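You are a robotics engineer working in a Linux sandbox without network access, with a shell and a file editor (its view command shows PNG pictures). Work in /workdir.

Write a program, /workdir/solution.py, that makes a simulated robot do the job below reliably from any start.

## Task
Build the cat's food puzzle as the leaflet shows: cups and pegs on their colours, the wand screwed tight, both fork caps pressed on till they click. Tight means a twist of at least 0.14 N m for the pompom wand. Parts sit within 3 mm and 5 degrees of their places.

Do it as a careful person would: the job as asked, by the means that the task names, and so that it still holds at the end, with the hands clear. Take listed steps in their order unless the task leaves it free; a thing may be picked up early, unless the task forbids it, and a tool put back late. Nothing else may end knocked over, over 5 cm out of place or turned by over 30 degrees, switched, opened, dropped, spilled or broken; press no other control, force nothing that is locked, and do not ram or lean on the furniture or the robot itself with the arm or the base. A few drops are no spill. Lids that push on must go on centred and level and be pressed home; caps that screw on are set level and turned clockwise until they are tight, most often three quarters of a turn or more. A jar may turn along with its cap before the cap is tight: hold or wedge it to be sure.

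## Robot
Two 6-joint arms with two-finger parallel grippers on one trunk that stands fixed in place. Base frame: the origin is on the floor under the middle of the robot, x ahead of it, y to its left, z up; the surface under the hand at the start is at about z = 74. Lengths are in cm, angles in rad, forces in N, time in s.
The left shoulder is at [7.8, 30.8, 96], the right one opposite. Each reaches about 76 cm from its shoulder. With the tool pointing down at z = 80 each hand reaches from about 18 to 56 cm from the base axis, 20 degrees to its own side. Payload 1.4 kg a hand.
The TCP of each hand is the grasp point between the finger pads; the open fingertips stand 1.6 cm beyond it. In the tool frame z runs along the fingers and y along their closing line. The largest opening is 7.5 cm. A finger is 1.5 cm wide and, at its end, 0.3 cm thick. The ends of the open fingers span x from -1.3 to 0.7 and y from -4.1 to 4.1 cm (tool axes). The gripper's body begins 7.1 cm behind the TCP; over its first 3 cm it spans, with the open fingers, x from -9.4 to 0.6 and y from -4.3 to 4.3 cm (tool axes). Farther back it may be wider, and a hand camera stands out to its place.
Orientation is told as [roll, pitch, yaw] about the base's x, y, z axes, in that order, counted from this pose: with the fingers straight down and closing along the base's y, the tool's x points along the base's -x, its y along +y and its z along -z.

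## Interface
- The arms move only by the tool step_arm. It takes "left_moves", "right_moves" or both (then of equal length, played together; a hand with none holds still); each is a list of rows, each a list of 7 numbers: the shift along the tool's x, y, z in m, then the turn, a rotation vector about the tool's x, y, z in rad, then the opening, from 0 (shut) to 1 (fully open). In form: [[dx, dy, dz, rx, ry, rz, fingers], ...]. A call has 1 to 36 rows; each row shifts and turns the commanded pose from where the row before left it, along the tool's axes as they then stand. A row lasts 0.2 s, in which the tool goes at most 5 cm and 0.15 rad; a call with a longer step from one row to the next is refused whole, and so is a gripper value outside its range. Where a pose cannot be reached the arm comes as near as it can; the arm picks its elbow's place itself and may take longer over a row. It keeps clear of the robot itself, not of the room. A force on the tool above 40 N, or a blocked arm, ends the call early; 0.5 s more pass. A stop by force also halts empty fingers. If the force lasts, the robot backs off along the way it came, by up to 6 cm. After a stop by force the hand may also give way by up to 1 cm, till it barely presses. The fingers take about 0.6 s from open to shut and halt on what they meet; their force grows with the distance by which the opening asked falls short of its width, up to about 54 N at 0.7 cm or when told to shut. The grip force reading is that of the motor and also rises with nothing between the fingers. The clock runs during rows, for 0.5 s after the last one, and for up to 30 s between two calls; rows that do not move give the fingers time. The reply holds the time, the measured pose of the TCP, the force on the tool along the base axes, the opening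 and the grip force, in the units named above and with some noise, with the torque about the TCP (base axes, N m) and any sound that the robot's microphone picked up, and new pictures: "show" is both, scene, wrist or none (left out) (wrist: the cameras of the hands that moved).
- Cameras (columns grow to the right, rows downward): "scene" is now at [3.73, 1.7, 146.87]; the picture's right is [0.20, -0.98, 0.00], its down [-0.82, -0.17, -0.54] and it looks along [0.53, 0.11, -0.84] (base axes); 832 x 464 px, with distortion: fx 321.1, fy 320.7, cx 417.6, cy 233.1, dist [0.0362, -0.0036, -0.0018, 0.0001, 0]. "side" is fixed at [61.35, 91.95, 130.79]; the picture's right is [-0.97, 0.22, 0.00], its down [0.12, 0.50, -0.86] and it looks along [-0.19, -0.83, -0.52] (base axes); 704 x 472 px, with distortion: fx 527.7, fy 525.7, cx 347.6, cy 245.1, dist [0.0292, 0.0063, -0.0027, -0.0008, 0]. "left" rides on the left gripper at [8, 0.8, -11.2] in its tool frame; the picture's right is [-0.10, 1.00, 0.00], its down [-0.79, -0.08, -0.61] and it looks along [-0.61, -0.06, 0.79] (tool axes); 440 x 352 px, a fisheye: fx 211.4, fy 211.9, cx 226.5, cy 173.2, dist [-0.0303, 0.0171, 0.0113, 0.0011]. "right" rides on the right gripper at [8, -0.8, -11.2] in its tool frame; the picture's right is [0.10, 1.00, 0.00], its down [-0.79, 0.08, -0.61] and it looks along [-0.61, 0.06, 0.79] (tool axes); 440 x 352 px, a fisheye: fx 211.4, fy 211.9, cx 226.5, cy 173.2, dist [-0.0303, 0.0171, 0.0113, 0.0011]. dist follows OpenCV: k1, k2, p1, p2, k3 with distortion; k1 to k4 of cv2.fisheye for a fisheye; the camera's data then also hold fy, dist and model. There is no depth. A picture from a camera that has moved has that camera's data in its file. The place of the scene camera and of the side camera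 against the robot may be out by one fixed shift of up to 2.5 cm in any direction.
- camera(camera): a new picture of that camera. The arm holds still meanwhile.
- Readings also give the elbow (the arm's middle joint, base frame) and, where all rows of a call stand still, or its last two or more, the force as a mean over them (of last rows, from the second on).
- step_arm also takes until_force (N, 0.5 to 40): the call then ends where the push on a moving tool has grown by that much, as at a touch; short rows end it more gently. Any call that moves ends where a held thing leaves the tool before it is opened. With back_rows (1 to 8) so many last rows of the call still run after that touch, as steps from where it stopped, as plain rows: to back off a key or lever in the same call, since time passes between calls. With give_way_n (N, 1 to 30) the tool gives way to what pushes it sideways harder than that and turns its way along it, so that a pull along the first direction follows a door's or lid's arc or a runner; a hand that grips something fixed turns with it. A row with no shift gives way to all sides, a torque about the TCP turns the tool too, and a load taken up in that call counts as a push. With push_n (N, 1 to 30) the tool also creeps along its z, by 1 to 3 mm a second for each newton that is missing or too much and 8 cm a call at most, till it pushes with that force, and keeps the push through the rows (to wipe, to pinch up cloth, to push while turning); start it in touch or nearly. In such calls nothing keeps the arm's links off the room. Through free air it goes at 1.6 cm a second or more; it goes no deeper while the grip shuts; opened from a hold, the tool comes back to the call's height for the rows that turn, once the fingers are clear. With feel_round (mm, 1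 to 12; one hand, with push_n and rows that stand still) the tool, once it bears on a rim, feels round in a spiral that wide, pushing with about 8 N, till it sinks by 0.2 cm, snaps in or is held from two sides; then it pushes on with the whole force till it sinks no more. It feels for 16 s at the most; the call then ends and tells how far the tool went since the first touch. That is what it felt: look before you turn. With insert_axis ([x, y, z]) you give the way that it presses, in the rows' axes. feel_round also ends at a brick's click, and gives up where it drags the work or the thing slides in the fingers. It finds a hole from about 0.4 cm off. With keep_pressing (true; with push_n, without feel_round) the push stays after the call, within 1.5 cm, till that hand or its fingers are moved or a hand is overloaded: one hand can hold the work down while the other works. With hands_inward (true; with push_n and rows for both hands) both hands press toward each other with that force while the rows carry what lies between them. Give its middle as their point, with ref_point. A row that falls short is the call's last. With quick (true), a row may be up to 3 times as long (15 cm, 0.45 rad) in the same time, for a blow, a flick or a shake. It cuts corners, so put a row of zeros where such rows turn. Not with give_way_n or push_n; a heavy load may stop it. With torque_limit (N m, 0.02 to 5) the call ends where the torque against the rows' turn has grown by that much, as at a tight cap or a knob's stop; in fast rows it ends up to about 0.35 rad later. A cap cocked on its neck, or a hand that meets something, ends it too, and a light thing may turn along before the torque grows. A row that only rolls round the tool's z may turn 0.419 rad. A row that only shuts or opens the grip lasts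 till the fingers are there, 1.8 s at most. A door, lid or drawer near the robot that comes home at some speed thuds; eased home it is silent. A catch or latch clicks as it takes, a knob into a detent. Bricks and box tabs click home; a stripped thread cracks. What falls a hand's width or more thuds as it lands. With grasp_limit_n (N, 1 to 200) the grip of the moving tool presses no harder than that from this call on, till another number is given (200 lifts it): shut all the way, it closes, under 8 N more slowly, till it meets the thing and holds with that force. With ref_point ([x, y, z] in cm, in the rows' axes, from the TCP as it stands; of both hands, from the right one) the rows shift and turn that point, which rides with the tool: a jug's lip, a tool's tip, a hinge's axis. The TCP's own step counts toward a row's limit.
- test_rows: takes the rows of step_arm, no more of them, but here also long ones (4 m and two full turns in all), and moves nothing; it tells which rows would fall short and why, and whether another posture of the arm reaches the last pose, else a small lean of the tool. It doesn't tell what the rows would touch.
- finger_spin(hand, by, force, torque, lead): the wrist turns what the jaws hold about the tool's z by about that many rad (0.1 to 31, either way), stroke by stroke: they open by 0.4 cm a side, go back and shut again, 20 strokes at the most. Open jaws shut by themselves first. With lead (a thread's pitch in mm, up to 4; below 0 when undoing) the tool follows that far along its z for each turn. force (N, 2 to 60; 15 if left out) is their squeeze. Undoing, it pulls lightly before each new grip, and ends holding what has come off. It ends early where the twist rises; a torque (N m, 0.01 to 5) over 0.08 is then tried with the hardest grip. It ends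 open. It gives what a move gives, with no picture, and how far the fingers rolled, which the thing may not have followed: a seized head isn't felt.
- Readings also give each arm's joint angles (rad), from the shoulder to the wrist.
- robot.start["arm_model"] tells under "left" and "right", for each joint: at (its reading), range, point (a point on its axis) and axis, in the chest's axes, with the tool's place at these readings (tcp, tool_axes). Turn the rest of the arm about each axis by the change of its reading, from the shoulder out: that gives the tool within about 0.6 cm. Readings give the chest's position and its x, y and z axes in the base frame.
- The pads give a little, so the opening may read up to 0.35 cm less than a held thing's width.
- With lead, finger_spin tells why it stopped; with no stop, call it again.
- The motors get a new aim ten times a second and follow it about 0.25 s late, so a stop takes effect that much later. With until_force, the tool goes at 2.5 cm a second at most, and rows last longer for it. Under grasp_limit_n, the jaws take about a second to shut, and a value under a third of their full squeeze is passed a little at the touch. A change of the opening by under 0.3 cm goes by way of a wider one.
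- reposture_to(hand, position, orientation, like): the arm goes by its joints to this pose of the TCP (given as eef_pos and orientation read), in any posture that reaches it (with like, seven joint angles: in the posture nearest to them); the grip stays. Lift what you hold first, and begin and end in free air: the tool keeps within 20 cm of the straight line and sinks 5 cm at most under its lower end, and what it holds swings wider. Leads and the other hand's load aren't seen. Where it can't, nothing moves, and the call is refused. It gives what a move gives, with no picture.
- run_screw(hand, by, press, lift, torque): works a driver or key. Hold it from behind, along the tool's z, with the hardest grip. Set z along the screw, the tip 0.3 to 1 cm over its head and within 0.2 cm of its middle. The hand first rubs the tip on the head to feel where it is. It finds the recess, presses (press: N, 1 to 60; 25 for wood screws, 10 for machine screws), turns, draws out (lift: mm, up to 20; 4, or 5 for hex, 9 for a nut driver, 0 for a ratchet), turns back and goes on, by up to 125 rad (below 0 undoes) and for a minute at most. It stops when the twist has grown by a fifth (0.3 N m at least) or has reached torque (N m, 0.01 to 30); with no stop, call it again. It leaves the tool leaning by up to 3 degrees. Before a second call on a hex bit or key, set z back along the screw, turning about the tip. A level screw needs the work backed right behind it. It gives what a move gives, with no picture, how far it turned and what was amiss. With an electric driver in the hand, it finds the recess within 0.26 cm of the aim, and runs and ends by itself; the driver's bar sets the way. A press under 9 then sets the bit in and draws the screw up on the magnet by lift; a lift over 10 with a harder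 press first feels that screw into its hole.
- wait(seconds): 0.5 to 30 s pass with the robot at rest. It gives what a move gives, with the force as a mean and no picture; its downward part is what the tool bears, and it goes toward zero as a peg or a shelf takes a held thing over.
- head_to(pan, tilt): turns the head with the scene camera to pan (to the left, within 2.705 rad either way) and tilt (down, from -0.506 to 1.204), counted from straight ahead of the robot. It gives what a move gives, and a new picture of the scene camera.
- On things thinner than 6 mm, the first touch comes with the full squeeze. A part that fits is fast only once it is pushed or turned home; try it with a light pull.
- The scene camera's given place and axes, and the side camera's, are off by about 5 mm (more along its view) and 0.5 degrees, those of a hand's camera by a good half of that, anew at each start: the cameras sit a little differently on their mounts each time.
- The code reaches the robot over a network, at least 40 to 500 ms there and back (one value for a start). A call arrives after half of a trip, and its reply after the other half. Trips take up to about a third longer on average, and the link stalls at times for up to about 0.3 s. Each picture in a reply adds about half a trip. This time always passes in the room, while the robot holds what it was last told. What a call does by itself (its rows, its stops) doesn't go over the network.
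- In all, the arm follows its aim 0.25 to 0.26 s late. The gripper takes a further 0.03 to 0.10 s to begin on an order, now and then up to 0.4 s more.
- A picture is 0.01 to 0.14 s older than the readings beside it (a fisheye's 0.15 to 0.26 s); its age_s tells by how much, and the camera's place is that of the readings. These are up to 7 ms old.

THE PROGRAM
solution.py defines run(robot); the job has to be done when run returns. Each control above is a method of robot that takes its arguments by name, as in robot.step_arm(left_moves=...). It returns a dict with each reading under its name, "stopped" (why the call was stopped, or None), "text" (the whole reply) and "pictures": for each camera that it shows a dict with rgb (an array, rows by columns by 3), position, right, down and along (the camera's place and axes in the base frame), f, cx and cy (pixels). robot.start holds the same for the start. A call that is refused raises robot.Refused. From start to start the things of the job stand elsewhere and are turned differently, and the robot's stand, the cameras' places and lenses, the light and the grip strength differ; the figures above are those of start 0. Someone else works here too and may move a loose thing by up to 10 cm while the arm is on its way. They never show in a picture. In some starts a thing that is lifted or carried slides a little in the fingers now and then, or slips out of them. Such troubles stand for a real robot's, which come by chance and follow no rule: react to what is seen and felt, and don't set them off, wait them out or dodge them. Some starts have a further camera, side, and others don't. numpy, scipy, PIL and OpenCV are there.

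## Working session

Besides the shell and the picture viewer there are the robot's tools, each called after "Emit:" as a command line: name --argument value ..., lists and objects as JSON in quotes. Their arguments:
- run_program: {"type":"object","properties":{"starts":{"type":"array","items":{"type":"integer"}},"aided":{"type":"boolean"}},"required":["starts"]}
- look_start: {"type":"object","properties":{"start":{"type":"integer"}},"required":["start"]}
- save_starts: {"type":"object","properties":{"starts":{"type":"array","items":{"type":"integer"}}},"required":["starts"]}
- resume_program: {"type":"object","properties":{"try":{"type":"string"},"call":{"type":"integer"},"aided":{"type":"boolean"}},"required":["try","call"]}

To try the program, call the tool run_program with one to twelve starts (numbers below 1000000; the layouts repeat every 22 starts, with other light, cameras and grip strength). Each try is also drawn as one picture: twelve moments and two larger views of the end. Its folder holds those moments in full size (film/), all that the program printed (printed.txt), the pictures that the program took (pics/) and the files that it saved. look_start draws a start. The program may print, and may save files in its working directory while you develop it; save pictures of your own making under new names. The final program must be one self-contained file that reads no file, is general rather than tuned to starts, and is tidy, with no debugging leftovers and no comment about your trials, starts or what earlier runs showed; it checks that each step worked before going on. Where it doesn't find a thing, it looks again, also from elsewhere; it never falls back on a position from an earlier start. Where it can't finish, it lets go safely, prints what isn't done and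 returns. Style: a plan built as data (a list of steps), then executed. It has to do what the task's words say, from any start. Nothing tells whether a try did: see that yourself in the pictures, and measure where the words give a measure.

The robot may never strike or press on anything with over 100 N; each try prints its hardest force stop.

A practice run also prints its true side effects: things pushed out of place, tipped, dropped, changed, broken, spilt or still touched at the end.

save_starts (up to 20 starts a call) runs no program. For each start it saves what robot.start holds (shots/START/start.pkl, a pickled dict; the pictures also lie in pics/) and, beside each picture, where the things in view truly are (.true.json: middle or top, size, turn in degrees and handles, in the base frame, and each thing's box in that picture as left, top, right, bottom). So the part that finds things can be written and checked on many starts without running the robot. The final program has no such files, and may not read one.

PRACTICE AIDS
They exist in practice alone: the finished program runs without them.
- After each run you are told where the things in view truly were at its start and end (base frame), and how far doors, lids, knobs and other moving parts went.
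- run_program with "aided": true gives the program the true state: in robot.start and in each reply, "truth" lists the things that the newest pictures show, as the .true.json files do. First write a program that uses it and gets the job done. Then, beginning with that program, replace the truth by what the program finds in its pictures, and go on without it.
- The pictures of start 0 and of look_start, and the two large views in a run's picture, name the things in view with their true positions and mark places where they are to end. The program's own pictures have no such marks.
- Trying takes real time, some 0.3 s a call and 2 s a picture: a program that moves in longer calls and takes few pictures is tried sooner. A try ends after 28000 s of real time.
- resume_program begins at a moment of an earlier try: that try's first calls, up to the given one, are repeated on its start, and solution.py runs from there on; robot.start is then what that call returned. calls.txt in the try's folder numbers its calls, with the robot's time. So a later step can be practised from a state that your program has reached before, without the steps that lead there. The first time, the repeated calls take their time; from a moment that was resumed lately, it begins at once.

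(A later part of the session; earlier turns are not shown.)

```bash
cd /workdir && ls && wc -l src/* dev/hook.py dev/traces.py && cat mk.sh && cat dev/hook.py dev/traces.py
```

```text
dev
lg
mk.sh
pics
runs
shots
solution.py
src
src_v0
start0
truth.py
v
   170 src/a_geometry.py
   204 src/b_shapes.py
   243 src/c_vision.py
   137 src/d_world.py
   109 src/e_find.py
   337 src/f_plan.py
   271 src/g_arm.py
   141 src/h_cell.py
   349 src/i_skills.py
   182 src/j_main.py
    72 dev/hook.py
    48 dev/traces.py
  2263 total
#!/bin/sh
# usage: mk.sh final | mk.sh [-s state.pkl] [python statements...]
cd /workdir
if [ "$1" = "final" ]; then cat src/[a-j]_*.py > solution.py; else
S=""; if [ "$1" = "-s" ]; then S=$2; shift 2; fi
cat src/[a-j]_*.py dev/hook.py dev/traces.py > solution.py
if [ -n "$S" ]; then python3 -c "import base64;print('BLOB=%r'%base64.b64encode(open('$S','rb').read()))" >> solution.py; fi
for x in "$@"; do echo "$x" >> solution.py; done; fi
python3 -c "exec(open('solution.py').read(),{})"
# ======== DEV HOOK
import pickle,time,base64,zlib,traceback,os,io
np.set_printoptions(precision=2,suppress=True,linewidth=200)
G_=globals(); ST={'n':0,'t':0,'depth':0,'cpu':time.process_time(),'wall':time.time()}; BLOB=None; ONLY=None
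def say(*a):
    with open('say.txt','a') as f: print('%4d %4.0fs'%(ST['n'],ST['t']),' '*ST['depth'],*a,file=f)
def tw(t): return '[%s]d [%s]mm'%(' '.join('%.1f'%x for x in t[:3]/DEG),' '.join('%.1f'%x for x in t[3:]*10))
def ps(T): return 'None' if T is None else '(%.1f %.1f %.1f y%.0f l%.0f)'%(*T[:3,3],heading(T)/DEG,math.acos(np.clip(T[2,2],-1,1))/DEG)
class Spy:
    def __init__(s,robot): s.r=robot; s.start=robot.start; s.Refused=robot.Refused
    def __getattr__(s,name):
        def call(**kw):
            try: r=getattr(s.r,name)(**kw)
            except s.Refused as e: say('REFUSED',name,e); raise
            ST['n']+=1; ST['t']=r.get('time_s',ST['t'])
            odd=[l for l in r.get('text','').split('\n') if l and not any(k in l for k in ('time_s','_eef_pos','_orientation','_force:','mean force','_wrist_torque','_grip_width','_joint angles','_elbow','joints allow','chest ','head pan','stops so far'))]
            if odd: say('~',name,*[o[:230] for o in odd])
            return r
        return call
def overlay(view,things,centre,name,r=70,scale=3):
    name='%04d_%s'%(ST['n'],name.replace(' ','_'))
    im=cv2.resize(view.rgb,None,fx=scale,fy=scale,interpolation=cv2.INTER_CUBIC)
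    for t in things:
        if t.T is None: continue
        l=match(view,outline(view,t,getattr(view,'things',things)),2)
        if not len(l.points): continue
        for p,o in zip(view.project(apply(t.T,l.points)),l.agreeing(view)): cv2.circle(im,(int(round(((p[0]+.5)*scale-.5)*8)),int(round(((p[1]+.5)*scale-.5)*8))),8,(0,255,0) if o else (255,0,255),-1,cv2.LINE_AA,3)
    if r:
        im=cv2.copyMakeBorder(im,900,900,900,900,0); x,y=(np.clip(view.project(centre),0,view.size)*scale+900).astype(int); im=im[y-r*scale:y+r*scale,x-r*scale:x+r*scale]
    if view.fisheye: im=im[::-1,::-1]
    im=np.ascontiguousarray(im); cv2.putText(im,name,(3,14),0,0.5,(255,255,0)); os.makedirs('o',exist_ok=True); cv2.imwrite('o/%s.jpg'%name,im[...,::-1])
def status(arm,tag=''):
    r=arm.reply; s=arm.side
    say(tag,'lag',arm.lag()*10,'F',r[s+'_force'],'Tq',r[s+'_wrist_torque'],'w',arm.width,r[s+'_finger_force'],'STOP' if r['stopped'] else '')
def consts():
    C={('c',k):v for k,v in G_.items() if isinstance(v,type) and k in('Cell','World','Arm','Thing','Seat','Leg','Grasp','Place')}
    C.update({('s',k):v for k,v in SHAPES.items()}); C.update({('g',k,i):g for k,v in GRASPS.items() for i,g in enumerate(v)})
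    C.update({('p',i,j):p for i,s in enumerate(PLAN) for j,p in enumerate(s.places)}); return C
def dump(cell,name):
    C={id(v):k for k,v in consts().items()}; C[id(cell.robot)]=('robot',)
    for a in cell.arms.values(): C[id(a.reply)]=('reply',)
    class P(pickle.Pickler):
        def persistent_id(s,o): return C.get(id(o))
    os.makedirs(name,exist_ok=True)
    with open(name+'/%04d.pkl'%ST['n'],'wb') as f: P(f).dump((ST['n'],cell))
def restore(robot,blob):
    C=consts(); C['robot',]=robot; C['reply',]=robot.start
    class U(pickle.Unpickler):
        def persistent_load(s,k): return C[k]
    ST['n'],cell=U(io.BytesIO(blob)).load(); return cell
def trace(name,before=None,after=None,owner=None):
    f=G_[name] if owner is None else getattr(owner,name)
    def g(*a,**k):
        if before: 
            m=before(*a,**k)
            if m is not None: say(name,m)
        ST['depth']+=1
        try: r=f(*a,**k)
        finally: ST['depth']-=1
        if after:
            m=after(r,*a,**k)
            if m is not None: say('=',name,m)
        return r
    if owner is None:
        G_[name]=g
        for s in PLAN:
            if s.fasten is f: s.fasten=g
    else: setattr(owner,name,g)
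def gname(g): 
    k,i=next(((k,v.index(g)) for k,v in GRASPS.items() if g in v),(0,-1)); return 'g%d t%.0f w%.1f'%(i,math.acos(-g.G[2,2])/DEG,g.width)
def sname(s): return '%s%s'%('table' if s.carrier is None else s.carrier.kind,ps(s.local))
def layout(w): return '\n'.join('      %s %s %s %s'%(t.kind,t.colour,ps(t.T),'F' if t.fitted else '' if t.carrier is None else t.carrier.kind) for t in [w.board,w.holder,w.leaflet]+w.parts)
def _nc(cell,*a): dump(cell,'st'); ST['c0']=time.process_time()
trace('next_carry',_nc,lambda r,cell,*a:'none' if r[2] is None else '%s %s at %s %s %s -> %s (%.0fs cpu; total cpu %.0f wall %.0f)'%(r[1].colour,r[1].kind,ps(r[1].T),r[2].side,gname(r[2].grasp),sname(r[2].seat),time.process_time()-ST['c0'],time.process_time()-ST['cpu'],time.time()-ST['wall']))
trace('carry_out',lambda c,s:'======== '+s.name)
trace('bring_board_near',lambda c:dump(c,'st'))
trace('best_drag',None,lambda r,w,j:'stay' if r is None else '%s %s'%(r[0],tw(between(r[2][0],r[2][-1]))))
trace('drag_board',None,lambda r,c,s,p,way:'miss '+tw(between(way[-1],c.world.board.T)))
trace('recover',lambda c,t,*a:'!!!! %s: %s'%(type(t).__name__,t))
trace('find_base',None,lambda r,v,b,p:'%s %.2f %s'%(b.kind,r[0],ps(r[1])))
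trace('find_on_table',None,lambda r,v,p,*a,**k:'%s %s %.2f %s'%(p.colour,p.kind,r[0],ps(r[1])))
def _fm(r,c,v,w): overlay(v,c.world.things(),None,'head',0,2); return '\n'+layout(c.world)
trace('find_missing',None,_fm,Cell)
trace('search',lambda c,p,e:p.kind,lambda r,c,p,e:ps(p.T),Cell)
def _look(v,a,base=None,search=False):
    dump(ST['cell'],'lk'); pickle.dump({k:x for k,x in a.reply.items() if k!='text'},open('lk/%04d.rep'%ST['n'],'wb'))
    return 'good %d bias %s'%(v.good,tw(a.bias))
trace('look',None,_look,Arm)
def _lal(r,a,v): overlay(v,[a.held]+a.world.bases,a.held.middle,'load_'+a.held.kind,90); return ('SLID ' if r else '')+'%.0f/%d moved %s'%(*support(v,a.held,v.things),tw(between(v.tool@ST['grip'],v.tool@a.grip)))
trace('look_at_load',lambda a,v:ST.update(grip=a.grip),_lal,Arm)
def _sp0(w,v,p): ST['was']=p.T; ST['sv']=v
def _sp(r,w,v,p): overlay(v,[p],p.middle,'spot_'+p.kind); return '%.2f moved %s'%(shown_well(v,p,v.things),tw(between(ST['was'],p.T)))
trace('spot',_sp0,_sp)
trace('pick',lambda c,p,l:p.kind,lambda r,c,p,l:status(c.arms[l.side],'picked'))
trace('reach_down',None,lambda r,a,T:'miss %s'%tw(between(T,a.where())))
trace('hover',None,lambda r,a,s,t:'miss %s'%tw(between(s.entry(t),a.load())))
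trace('bear_down',None,lambda r,a,*x:status(a,'bore'),Arm)
trace('off_seat',None,lambda r,*a:'high %.1f aside %.1f lean %.1f'%(r[0]*10,r[1]*10,r[2]/DEG))
def _st(r,v,p): overlay(v,[p],p.middle,'left_'+p.kind); return '%s %.2f n%d'%(r,shown_well(v,p,v.things),len(outline(v,p,v.things).points))
trace('still_there',None,_st)
trace('tighten',lambda a,f,i:'idle %.2f'%i,lambda r,*a:r)
for _n in('press_in','clip_on','screw_on','set_down','let_go'): trace(_n,lambda *a,**k:'')
def _mv(r,a,*p,**k):
    if VERBOSE or 'torque_limit' in k or 'feel_round' in k or k.get('opening')==0 or a.held is not None and a.held.kind in('cap','wand') and (k.get('still') or k.get('pace')==0.3): status(a,'mv %s'%(tw(between(a.world.board.T,a.load()))[-22:] if a.held is not None and a.held.kind=='cap' else ''))
VERBOSE=False
trace('move',None,_mv,Arm)
_run=run
def run(robot):
    robot=Spy(robot); made=[]
    if BLOB:
        cell=restore(robot,base64.b64decode(BLOB)); G_['Cell'].__new__=lambda *a:cell; Cell.__init__=lambda *a:None; Cell.survey=lambda s:None
        if any(p.fitted for p in cell.world.parts): G_['bring_board_near']=lambda c:None
    init=Cell.__init__
    def spy_init(s,r): init(s,r); made.append(s); ST['cell']=s
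    Cell.__init__=spy_init
    if ONLY: 
        co=carry_out; G_['carry_out']=lambda c,s:co(c,s) if s.name in ONLY else None
    try: _run(robot)
    except Exception: say(traceback.format_exc()); print(traceback.format_exc()[-600:])
    say('END cpu %.0f wall %.0f\n'%(time.process_time()-ST['cpu'],time.time()-ST['wall'])+layout(made[0].world)); dump(made[0],'st')
```

```bash
cd /workdir && cat src/g_arm.py src/h_cell.py
```

```text
# ----------------------------------------------------------------------------- arms

JOINT_PLAY = np.array([0.12, 0.05, 0.05, 0.06, 0.08, 0.08]) * DEG
STIFFNESS = np.array([200, 300, 200, 20, 15, 15]) * 100.0
SQUEEZE = {"cup": 28, "lid": 30, "drum": 35, "wand": 42}
FULL_SQUEEZE = 200


class Trouble(Exception):
    """A move did not go as it should."""


class Changed(Trouble):
    """Things are not as they were when the move was planned, but it is known how they are."""


def line_of(A, B, shift, turn):
    """Poses from A, which is left out, to B, in steps no longer than these."""
    twist = between(A, B)
    n = max(1, math.ceil(norm(twist[3:]) / shift), math.ceil(norm(twist[:3]) / turn))
    return [nudged(A, twist * (i + 1) / n) for i in range(n)]


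class Arm:
    """One arm with its gripper and camera. Its methods take and give true poses; aim and told are in the robot's own terms.

    held is the part in the fingers, grip its pose in the tool's frame, and taken that pose as it was after the last slide.
    The arm is adrift while its aim is known only roughly."""

    def __init__(self, robot, world, side):
        self.robot, self.world, self.side = robot, world, side
        self.heard, self.bias, self.trail, self.adrift, self.partner = "", np.zeros(6), np.zeros(6), False, None
        self.note(robot.start)
        self.aim, self.opening = self.told, self.width
        self.held, self.grip, self.taken = None, None, None
        self.camera = pose(rot(rotvec((inv(self.told) @ View(robot.start["pictures"][side]).given)[:3, :3])), (8, 0.8 * SIDE[side], -11.1))
        self.parking = pose(tool_axes(45 * DEG * SIDE[side]), (22, 50 * SIDE[side], 99))

    def note(self, reply):
        self.reply = reply
        self.told = pose(Rotation.from_euler("xyz", reply[self.side + "_orientation"]).as_matrix() @ DOWN, reply[self.side + "_eef_pos"])
        self.q = np.delete(reply[self.side + "_joint angles"], 2)
        self.width = reply[self.side + "_grip_width"]
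        self.force = np.array(reply.get(self.side + "_mean force", reply[self.side + "_force"]))
        self.torque = np.array(reply[self.side + "_wrist_torque"])
        self.heard += str(reply.get("heard") or "")

    def mount(self, x=None):
        return nudged(self.camera, self.world.errors(self.side, x)[10:])

    def tool(self, x=None):
        """Where the tool is, by the readings."""
        return forward(self.side, sagged(self.q, self.world.errors(self.side, x)))[0] @ inv(forward(self.side, self.q)[0]) @ self.told

    def where(self):
        """Where the tool is, by the readings and the last picture."""
        return nudged(self.tool(), self.bias)

    def load(self):
        return self.where() @ self.grip

    def target(self):
        """Where the tool is told to be."""
        return forward(self.side, sagged(joints(self.side, self.aim)[0], self.world.errors(self.side)))[0]

    def lag(self):
        return (self.target() - self.tool())[:3, 3]

    def order(self, T):
        q = true = joints(self.side, T)[0]
        for _ in range(3):
            q = q + true - sagged(q, self.world.errors(self.side))
        return forward(self.side, np.clip(q, JOINT_RANGE[:, 0] + (0, 0, FOREARM_BEND, 0, 0, 0), JOINT_RANGE[:, 1]))[0]

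    def room(self, T):
        return room(self.side, T, self.world.errors(self.side)[:6])

    def move(self, *poses, opening=None, still=0, pace=3.5, look=False, **options):
        """Goes through the poses in straight lines, pace cm a row, then stands still. Returns whether it was stopped."""
        self.opening = self.opening if opening is None else opening
        fingers, start, aims = float(np.clip(self.opening / OPEN, 0, 1)), self.target(), [self.aim]
        for end in poses:
            for T in line_of(start, end, pace, pace / 30):
                aims += line_of(aims[-1], self.order(T), 4.8, 0.14)
            start = end
        aims += [aims[-1]] * (still + 2 * look)
        steps = [inv(a) @ b for a, b in zip(aims, aims[1:])]
        rows = [[*(step[:3, 3] / 100).tolist(), *rotvec(step[:3, :3]).tolist(), fingers] for step in steps]
        stopped = False
        for i in range(0, len(rows), 36):
            last = i + 36 >= len(rows)
            self.note(self.robot.step_arm(**{self.side + "_moves": rows[i:i + 36]}, show="wrist" if look and last else "none", **options))
            self.aim = aims[-1] if last else aims[i + 36]
            stopped = bool(self.reply["stopped"]) or "out of reach" in self.reply["text"]
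            if stopped:
                self.aim, self.adrift = self.told, True
                break
        if self.held is not None and self.opening == 0 and self.width < 0.25:
            part, self.held = self.held, None
            self.world.lose(part, self.tool() @ self.grip)
            raise Trouble(f"the {part.kind} slipped out of the fingers")
        return stopped

    def settle(self, T, within=0.07):
        """Brings the tool, or the part that it holds, to a pose by the readings: soft joints stop a little short of their aim.

        Returns how far off it ends."""
        frame = np.eye(4) if self.held is None else self.grip
        for _ in range(5):
            miss = between(self.where() @ frame, T)
            if norm(miss[3:5]) < within and abs(miss[5]) < 0.15 and norm(miss[:3]) < 1.0 * DEG:
                break
            aim = nudged(self.target() @ frame, miss * (1.0 if norm(miss[3:]) > 0.5 else 0.85))
            if norm((aim - T)[:3, 3]) > 1.2 + self.adrift or self.move(aim @ inv(frame), pace=0.8):
                break
        self.trail = between(self.where(), self.target())
        return norm((self.where() @ frame - T)[:3, 3])

    def aim_to_push(self, T, force, point):
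        """The aim that makes the tool push with a force at a point while it is held at the pose T: the joints give like springs."""
        J = slopes(lambda q: forward(self.side, q)[0], joints(self.side, T)[0])
        give = J @ (J.T @ np.r_[np.cross(point - T[:3, 3], force), force] / STIFFNESS)
        return nudged(T, give + self.trail)

    def bear(self, *stages, **options):
        """Leads the held part through stages, each a pose of it, the force that it is to push with there and the point that pushes."""
        aims = [self.aim_to_push(T @ inv(self.grip), force, point) for T, force, point in stages]
        if self.move(*aims, **{"pace": 0.45, **options}):
            raise Trouble(f"the hand with the {self.held.kind} was stopped")

    def ease(self):
        """Takes the strain off the arm, without moving the tool."""
        self.move(nudged(self.tool(), 0.15 * between(self.tool(), self.target())), pace=1.0)

    def resync(self):
        """In free air, sets the robot's aim anew."""
        self.aim = self.told
        if clearance(self.balls(self.target()), self.obstacles()) < 0.7:
            return
        try:
            self.note(self.robot.reposture_to(hand=self.side, position=self.aim[:3, 3].tolist(), like=list(self.reply[self.side + "_joint angles"]),
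                                              orientation=Rotation.from_matrix(self.aim[:3, :3] @ DOWN).as_euler("xyz").tolist()))
            self.adrift = False
        except self.robot.Refused:
            pass

    def surroundings(self, tool):
        """What the hand's camera may see, the hand and its load included."""
        if self.held is not None:
            self.held.put(tool @ self.grip)
        return self.world.things() + gripper(tool, self.width)

    def look(self, base=None, search=False):
        """The hand camera's picture at this place, with its pose fitted to the board and the holder, and the tool's pose by it.

        A base that is named must show where it is thought to be, or near by."""
        if self.side not in (self.reply.get("pictures") or {}):
            self.move(look=True)
        world, view = self.world, View(self.reply["pictures"][self.side])
        J = slopes(lambda q: forward(self.side, q)[0] @ self.camera, self.q) * JOINT_PLAY
        bent = 1 + max(0.0, norm(self.force) - 3)
        wobble = J @ J.T + np.diag([5e-4 * bent] * 3 + [0.03 * bent] * 3) ** 2
        ahead = apply(self.tool(), (-3, 0, 4))
        anchors = sorted(world.bases, key=lambda t: (t is not base, t.shape.distance(apply(inv(t.T), ahead))))
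        things, findings = self.surroundings(self.tool()), []
        for play, slack in ((1, 0.02), (6, 0.15), (6, 0.8), (6, 2.5))[:1 if base is None else 4]:
            findings.append(world.weigh(view, lambda x: self.tool(x) @ self.mount(x), wobble * play**2, anchors, things, search or play > 1, slack))
            if findings[-1].share > 0.6 or findings[0].shown < 25:
                break
        best = max(enumerate(findings), key=lambda entry: entry[1].share - 0.06 * entry[0])[1]
        if not world.adopt(view, best) and base is not None and best.shown >= 25:
            raise Trouble(f"the {base.kind} is not where it was")
        view.good = best.good
        view.tool = view.T @ inv(self.mount())
        view.things = self.surroundings(view.tool)
        self.bias = between(self.tool(), view.tool)
        return view

    def look_at_fingers(self):
        """Learns from the open fingers how the camera sits on the hand."""
        view, tool = View(self.reply["pictures"][self.side]), self.tool()
        hand = gripper(tool, self.width, vague=False)
        world, wobble = self.world, np.diag([2e-4] * 3 + [0.01] * 3) ** 2
        world.adopt(view, world.weigh(view, lambda x: tool @ self.mount(x), wobble, hand[:2], world.things() + hand, True))

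    def look_at_load(self, view):
        """Measures how the held part sits in the fingers; returns whether it has slid between the pads."""
        part, R, tcp, found = self.held, view.tool[:3, :3], view.tool[:3, 3], []
        for slid, shift, turn in ((False, 0.09, 0.03), (True, 0.5, 0.2)):
            part.T = view.tool @ self.taken
            spread = block_diag(R * (0.008, turn, 0.008), R * (shift, 0.04, shift))
            if slid:
                twist = spread @ seek(view, outline(view, part, view.things), tcp, spread)[0]
                part.T = shifted(turned(part.T, twist[:3], tcp), twist[3:])
            spread[3:] += np.cross(spread[:3].T, part.T[:3, 3] - tcp).T
            if part.kind == "drum":
                spread = np.c_[spread, np.r_[0.1 * part.T[:3, 0], 0, 0, 0]]
            fit([view], part, view.things, spread, (4, 2.5, 2))
            good, shown = support(view, part, view.things)
            found.append((good - 0.3 * shown - slid * (4 + 0.12 * shown), slid, part.T))
        _, slid, part.T = max(found, key=lambda entry: entry[0])
        self.grip = inv(view.tool) @ part.T
        return slid

    def balls(self, T, loaded=True, spread=0.0):
        balls = [placed(hand_balls(self.side, round(max(self.opening, self.width + spread), 1)), T), arm_balls(self.side, T)]
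        if loaded and self.held is not None:
            corners = self.held.shape.corners[::1 + len(self.held.shape.corners) // 50]
            balls.append(np.c_[apply(T @ self.grip, corners), np.full(len(corners), 0.3)])
        return np.vstack(balls)

    def obstacles(self):
        return self.world.obstacles(without=[self.held])

    def way_up(self, T, level):
        """Poses from T up to a level: straight up while the arm can, then from the shoulder."""
        way = [T]
        while T[2, 3] < level - 0.1 and len(way) < 30:
            above = raised(T, min(2.0, level - T[2, 3]))
            T = above if self.room(above) > min(0.2, self.room(T)) else forward(self.side, joints(self.side, T)[0] - (0, 0.035, 0, 0, 0, 0))[0]
            way.append(T)
        return way

    def rise(self, h, **options):
        return self.move(*self.way_up(self.target(), self.target()[2, 3] + h)[1:], **{"pace": 1.0, **options})

    def travel(self, T, **options):
        """Goes to a pose by a way that is clear of all things, once the other arm has made room."""
        if T is not self.parking:
            self.partner.park()
        things, ways = self.obstacles(), []
        if self.adrift or norm(self.lag()) > 1.2:
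            self.resync()
        start, self.bias = self.target(), np.zeros(6)
        for level in min(start[2, 3], T[2, 3]) + np.arange(0, 31, 3):
            up, down = self.way_up(start, level), self.way_up(T, level)
            a, b = joints(self.side, up[-1])[0], joints(self.side, down[-1])[0]
            across = [forward(self.side, q)[0] for q in np.linspace(a, b, 2 + int(abs(b - a).max() / 0.035))]
            gap = min(clearance(self.balls(P), things) for P in across)
            ways.append((gap, up[1:] + across[1::2][:-1] + down[::-1]))
            if gap > 2.2:
                break
        gap, way = max(ways, key=lambda entry: entry[0])
        if gap < 0.5:
            raise Trouble("there is no clear way for the arm")
        if self.move(*way, **options):
            raise Trouble("the arm was stopped on its way")

    def park(self):
        if norm((self.tool() - self.parking)[:3, 3]) > 6:
            self.travel(self.parking)
            self.surroundings(self.tool())

    def viewpoint(self, point, unlike=None):
        """A pose from which the camera sees a point well, if need be from another side than an earlier picture did, and its cost."""
        ahead, things, options = math.atan2(*(point - arm_base(self.side))[1::-1]), self.obstacles(), []
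        for high, back, tilt, aside in itertools.product((11, 15, 19, 22), (9, 13, 18), (0, 15, 30), (0, -0.5, 0.5, -0.9, 0.9)):
            yaw = ahead + aside
            T = pose(tool_axes(yaw, tilt * DEG), (point[0] - back * math.cos(yaw), point[1] - back * math.sin(yaw), TABLE + high))
            eye = T @ self.camera
            sight = point - eye[:3, 3]
            same = 0 if unlike is None else max(0, 0.8 - angle(sight[:2], (point - unlike.eye)[:2]))
            options.append((norm(sight) + 25 * abs(angle(sight, eye[:3, 2]) - 0.3) + 4 * abs(aside) + 40 * same, T))
        for cost, T in sorted(options, key=lambda entry: entry[0]):
            eye = (T @ self.camera)[:3, 3]
            if self.room(T) > 1.5 and clearance(self.balls(T), things) > 2.2:
                if cast(eye, unit(point - eye)[None], things + gripper(T, self.width), 0.8)[0][0] > norm(point - eye) - 3:
                    return cost, T
        return np.inf, None


# ----------------------------------------------------------------------------- looking round

KIT = ([("wand", "fork")] + [("fork", "fork")] * 2 + [("fence", "teal")] * 3 + [("tall peg", "orange")] * 3 + [("drum", "purple")]
       + [("cup", colour) for colour in CUP_WELLS] + [("lid", "white")] * 3 + [("cap", "black")] * 2 + [("short peg", "green")] * 2)
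HEAD_POSES = [(0.15, 0.95), (0.5, 0.85), (-0.25, 0.85)]
SURE = 0.5


class Cell:
    """The robot with its two arms and what it knows of the table."""

    def __init__(self, robot):
        self.robot, self.world = robot, World()
        self.arms = {side: Arm(robot, self.world, side) for side in SIDE}
        self.arms["left"].partner, self.arms["right"].partner = self.arms["right"], self.arms["left"]
        self.shunned = []
        for kind, colour in KIT:
            part = Thing(kind, SHAPES[kind], colour)
            if kind in HOLDER_PLACES:
                part.carrier, part.local = self.world.holder, HOLDER_PLACES[kind][sum(p.kind == kind for p in self.world.parts)]
            self.world.parts.append(part)

    def loaded_arm(self):
        return next((arm for arm in self.arms.values() if arm.held is not None), None)

    def park(self):
        for arm in sorted(self.arms.values(), key=lambda arm: abs(arm.tool()[1, 3])):
            arm.park()

    def anchor(self, view, base):
        """Fits a head picture's pose to the board and the holder. Returns whether this one shows where it is thought to be."""
        world, wobble = self.world, np.diag([1e-3] * 3 + [0.05] * 3) ** 2
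        return world.adopt(view, world.weigh(view, lambda x: nudged(view.given, world.errors("head", x)), wobble,
                                             sorted(world.bases, key=lambda t: t is not base), world.things(), True))

    def head_view(self, pan, tilt):
        """A head picture with its pose. A base that doesn't show in its place is looked for anew."""
        world, view = self.world, View(self.robot.head_to(pan=pan, tilt=tilt)["pictures"]["scene"])
        for base in (world.board, world.holder):
            if base.T is None or not self.anchor(view, base):
                score, T = find_base(view, base, world.parts)
                if score > 0.3:
                    world.loosen(base, 1.5, 0.05, T)
                    self.anchor(view, base)
        return view

    def survey(self):
        """Finds everything on the table, and learns the errors of arms and cameras."""
        world = self.world
        for arm in self.arms.values():
            arm.move(*arm.way_up(arm.target(), 98)[1:], opening=OPEN, still=1)
        self.park()
        for pan, tilt in HEAD_POSES:
            view = self.head_view(pan, tilt)
            if len(world.bases) == 2:
                break
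        else:
            raise Trouble("the board or the holder is not to be seen")
        world.leaflet.T = find_leaflet(view, world.leaflet, world.things())[1]
        for arm in self.arms.values():
            self.calibrate(arm)
        view = self.head_view(*HEAD_POSES[0])
        world.leaflet.T = find_leaflet(view, world.leaflet, world.things())[1]
        self.find_missing(view, RESTS)

    def calibrate(self, arm):
        """Looks at the board from several postures, high above everything."""
        s, base, middle = SIDE[arm.side], arm_base(arm.side), self.world.board.middle
        ahead = math.atan2(*(middle - base)[1::-1])
        own = np.array([36, 38 * s, 0])
        for tilt, yaw, back in ((20, ahead - 0.7 * s, 14), (0, ahead, 14), (40, ahead, 9), (20, ahead + 0.7 * s, 14),
                                (15, math.atan2(*(middle - own)[1::-1]), norm((middle - own)[:2]))):
            T = pose(tool_axes(yaw, tilt * DEG), (middle[0] - back * math.cos(yaw), middle[1] - back * math.sin(yaw), 94))
            for _ in range(30):
                if arm.room(T) < 2:
                    T = shifted(T, unit(((30, 30 * s, 0) - T[:3, 3]) * (1, 1, 0)))
            arm.travel(T, look=True)
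            arm.look_at_fingers()
            arm.look(self.world.board, search=True)
        arm.park()

    def close_view(self, point, base=None, unlike=None):
        """A picture of a place from near by, taken by a free hand; nothing if none can see it."""
        options = [(*arm.viewpoint(np.asarray(point, float), unlike), arm) for arm in self.arms.values() if arm.held is None]
        cost, T, arm = min(options, key=lambda entry: entry[0])
        if cost < 70:
            arm.travel(T, opening=OPEN, look=True)
            return arm.look(base, search=True)

    def find_missing(self, view, wanted):
        """Looks for the parts whose place isn't known: in a head picture, then from near by, and for the wanted kinds all over the table."""
        world, scores = self.world, {}
        for part in [p for p in world.parts if p.T is None]:
            near = world.last_seen[part].middle if part in world.last_seen else None
            score, T = find_on_table(view, part, world.things(), near is not None, near)
            if score < SURE and near is not None:
                score, T = max((score, T), find_on_table(view, part, world.things(), True), key=lambda entry: entry[0])
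            part.put(T if score > 0.2 else None)
            scores[part] = score
        for part, score in scores.items():
            if score < SURE or part in world.last_seen or "peg" in part.kind:
                if not self.search(part, score < SURE and part.kind in wanted) and score < SURE:
                    part.put(None)

    def search(self, part, everywhere):
        world = self.world
        leads = ([] if part.T is None else [part.middle]) + ([world.last_seen[part].middle] if part in world.last_seen else [])
        spots = [np.array([x, y]) for x in (32, 50, 66) for y in (-42, -18, 6, 30, 54) if everywhere]
        spots.sort(key=lambda p: norm(p - (leads[-1][:2] if leads else (50, -30 if "peg" in part.kind else 50))))
        for point in leads + spots:
            view = self.close_view((*point[:2], TABLE + 1))
            if view is not None:
                score, T = find_on_table(view, part, view.things, True, point, 18)
                if score > 0.45:
                    part.put(T)
                    if "peg" in part.kind:
                        self.look_from_aside(part, view)
                    return True
        return False

    def look_from_aside(self, peg, first):
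        """A peg that stands looks like one that lies pointing away: a second picture tells them apart."""
        if angle((peg.T[:3, 2] * (1, 1, 0)), (peg.middle - first.eye) * (1, 1, 0)) < 0.6 or upright(peg.T):
            second = self.close_view(peg.middle, unlike=first)
            if second is not None:
                found = [peg.T, find_on_table(second, peg, second.things, True, peg.middle, 6)[1]]
                spread = level_freedom(0.5, 0.05)
                peg.put(max((T for T in found if T is not None),
                            key=lambda T: sum(best_pose(view, peg, view.things, [T], spread, 300)[0] for view in (first, second))))

    def review(self, wanted=()):
        """Parks the arms and looks whether the loose parts are still in their places."""
        world = self.world
        self.park()
        view = self.head_view(*HEAD_POSES[0])
        for part in world.parts:
            if part.T is not None and part.carrier is None and all(part is not arm.held for arm in self.arms.values()):
                if len(outline(view, part, world.things()).points) > 12:
                    if best_pose(view, part, world.things(), [part.T], level_freedom(0.5, 0.03), 200)[0] < 0.25:
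                        world.lose(part, part.T)
        self.find_missing(view, wanted)
```

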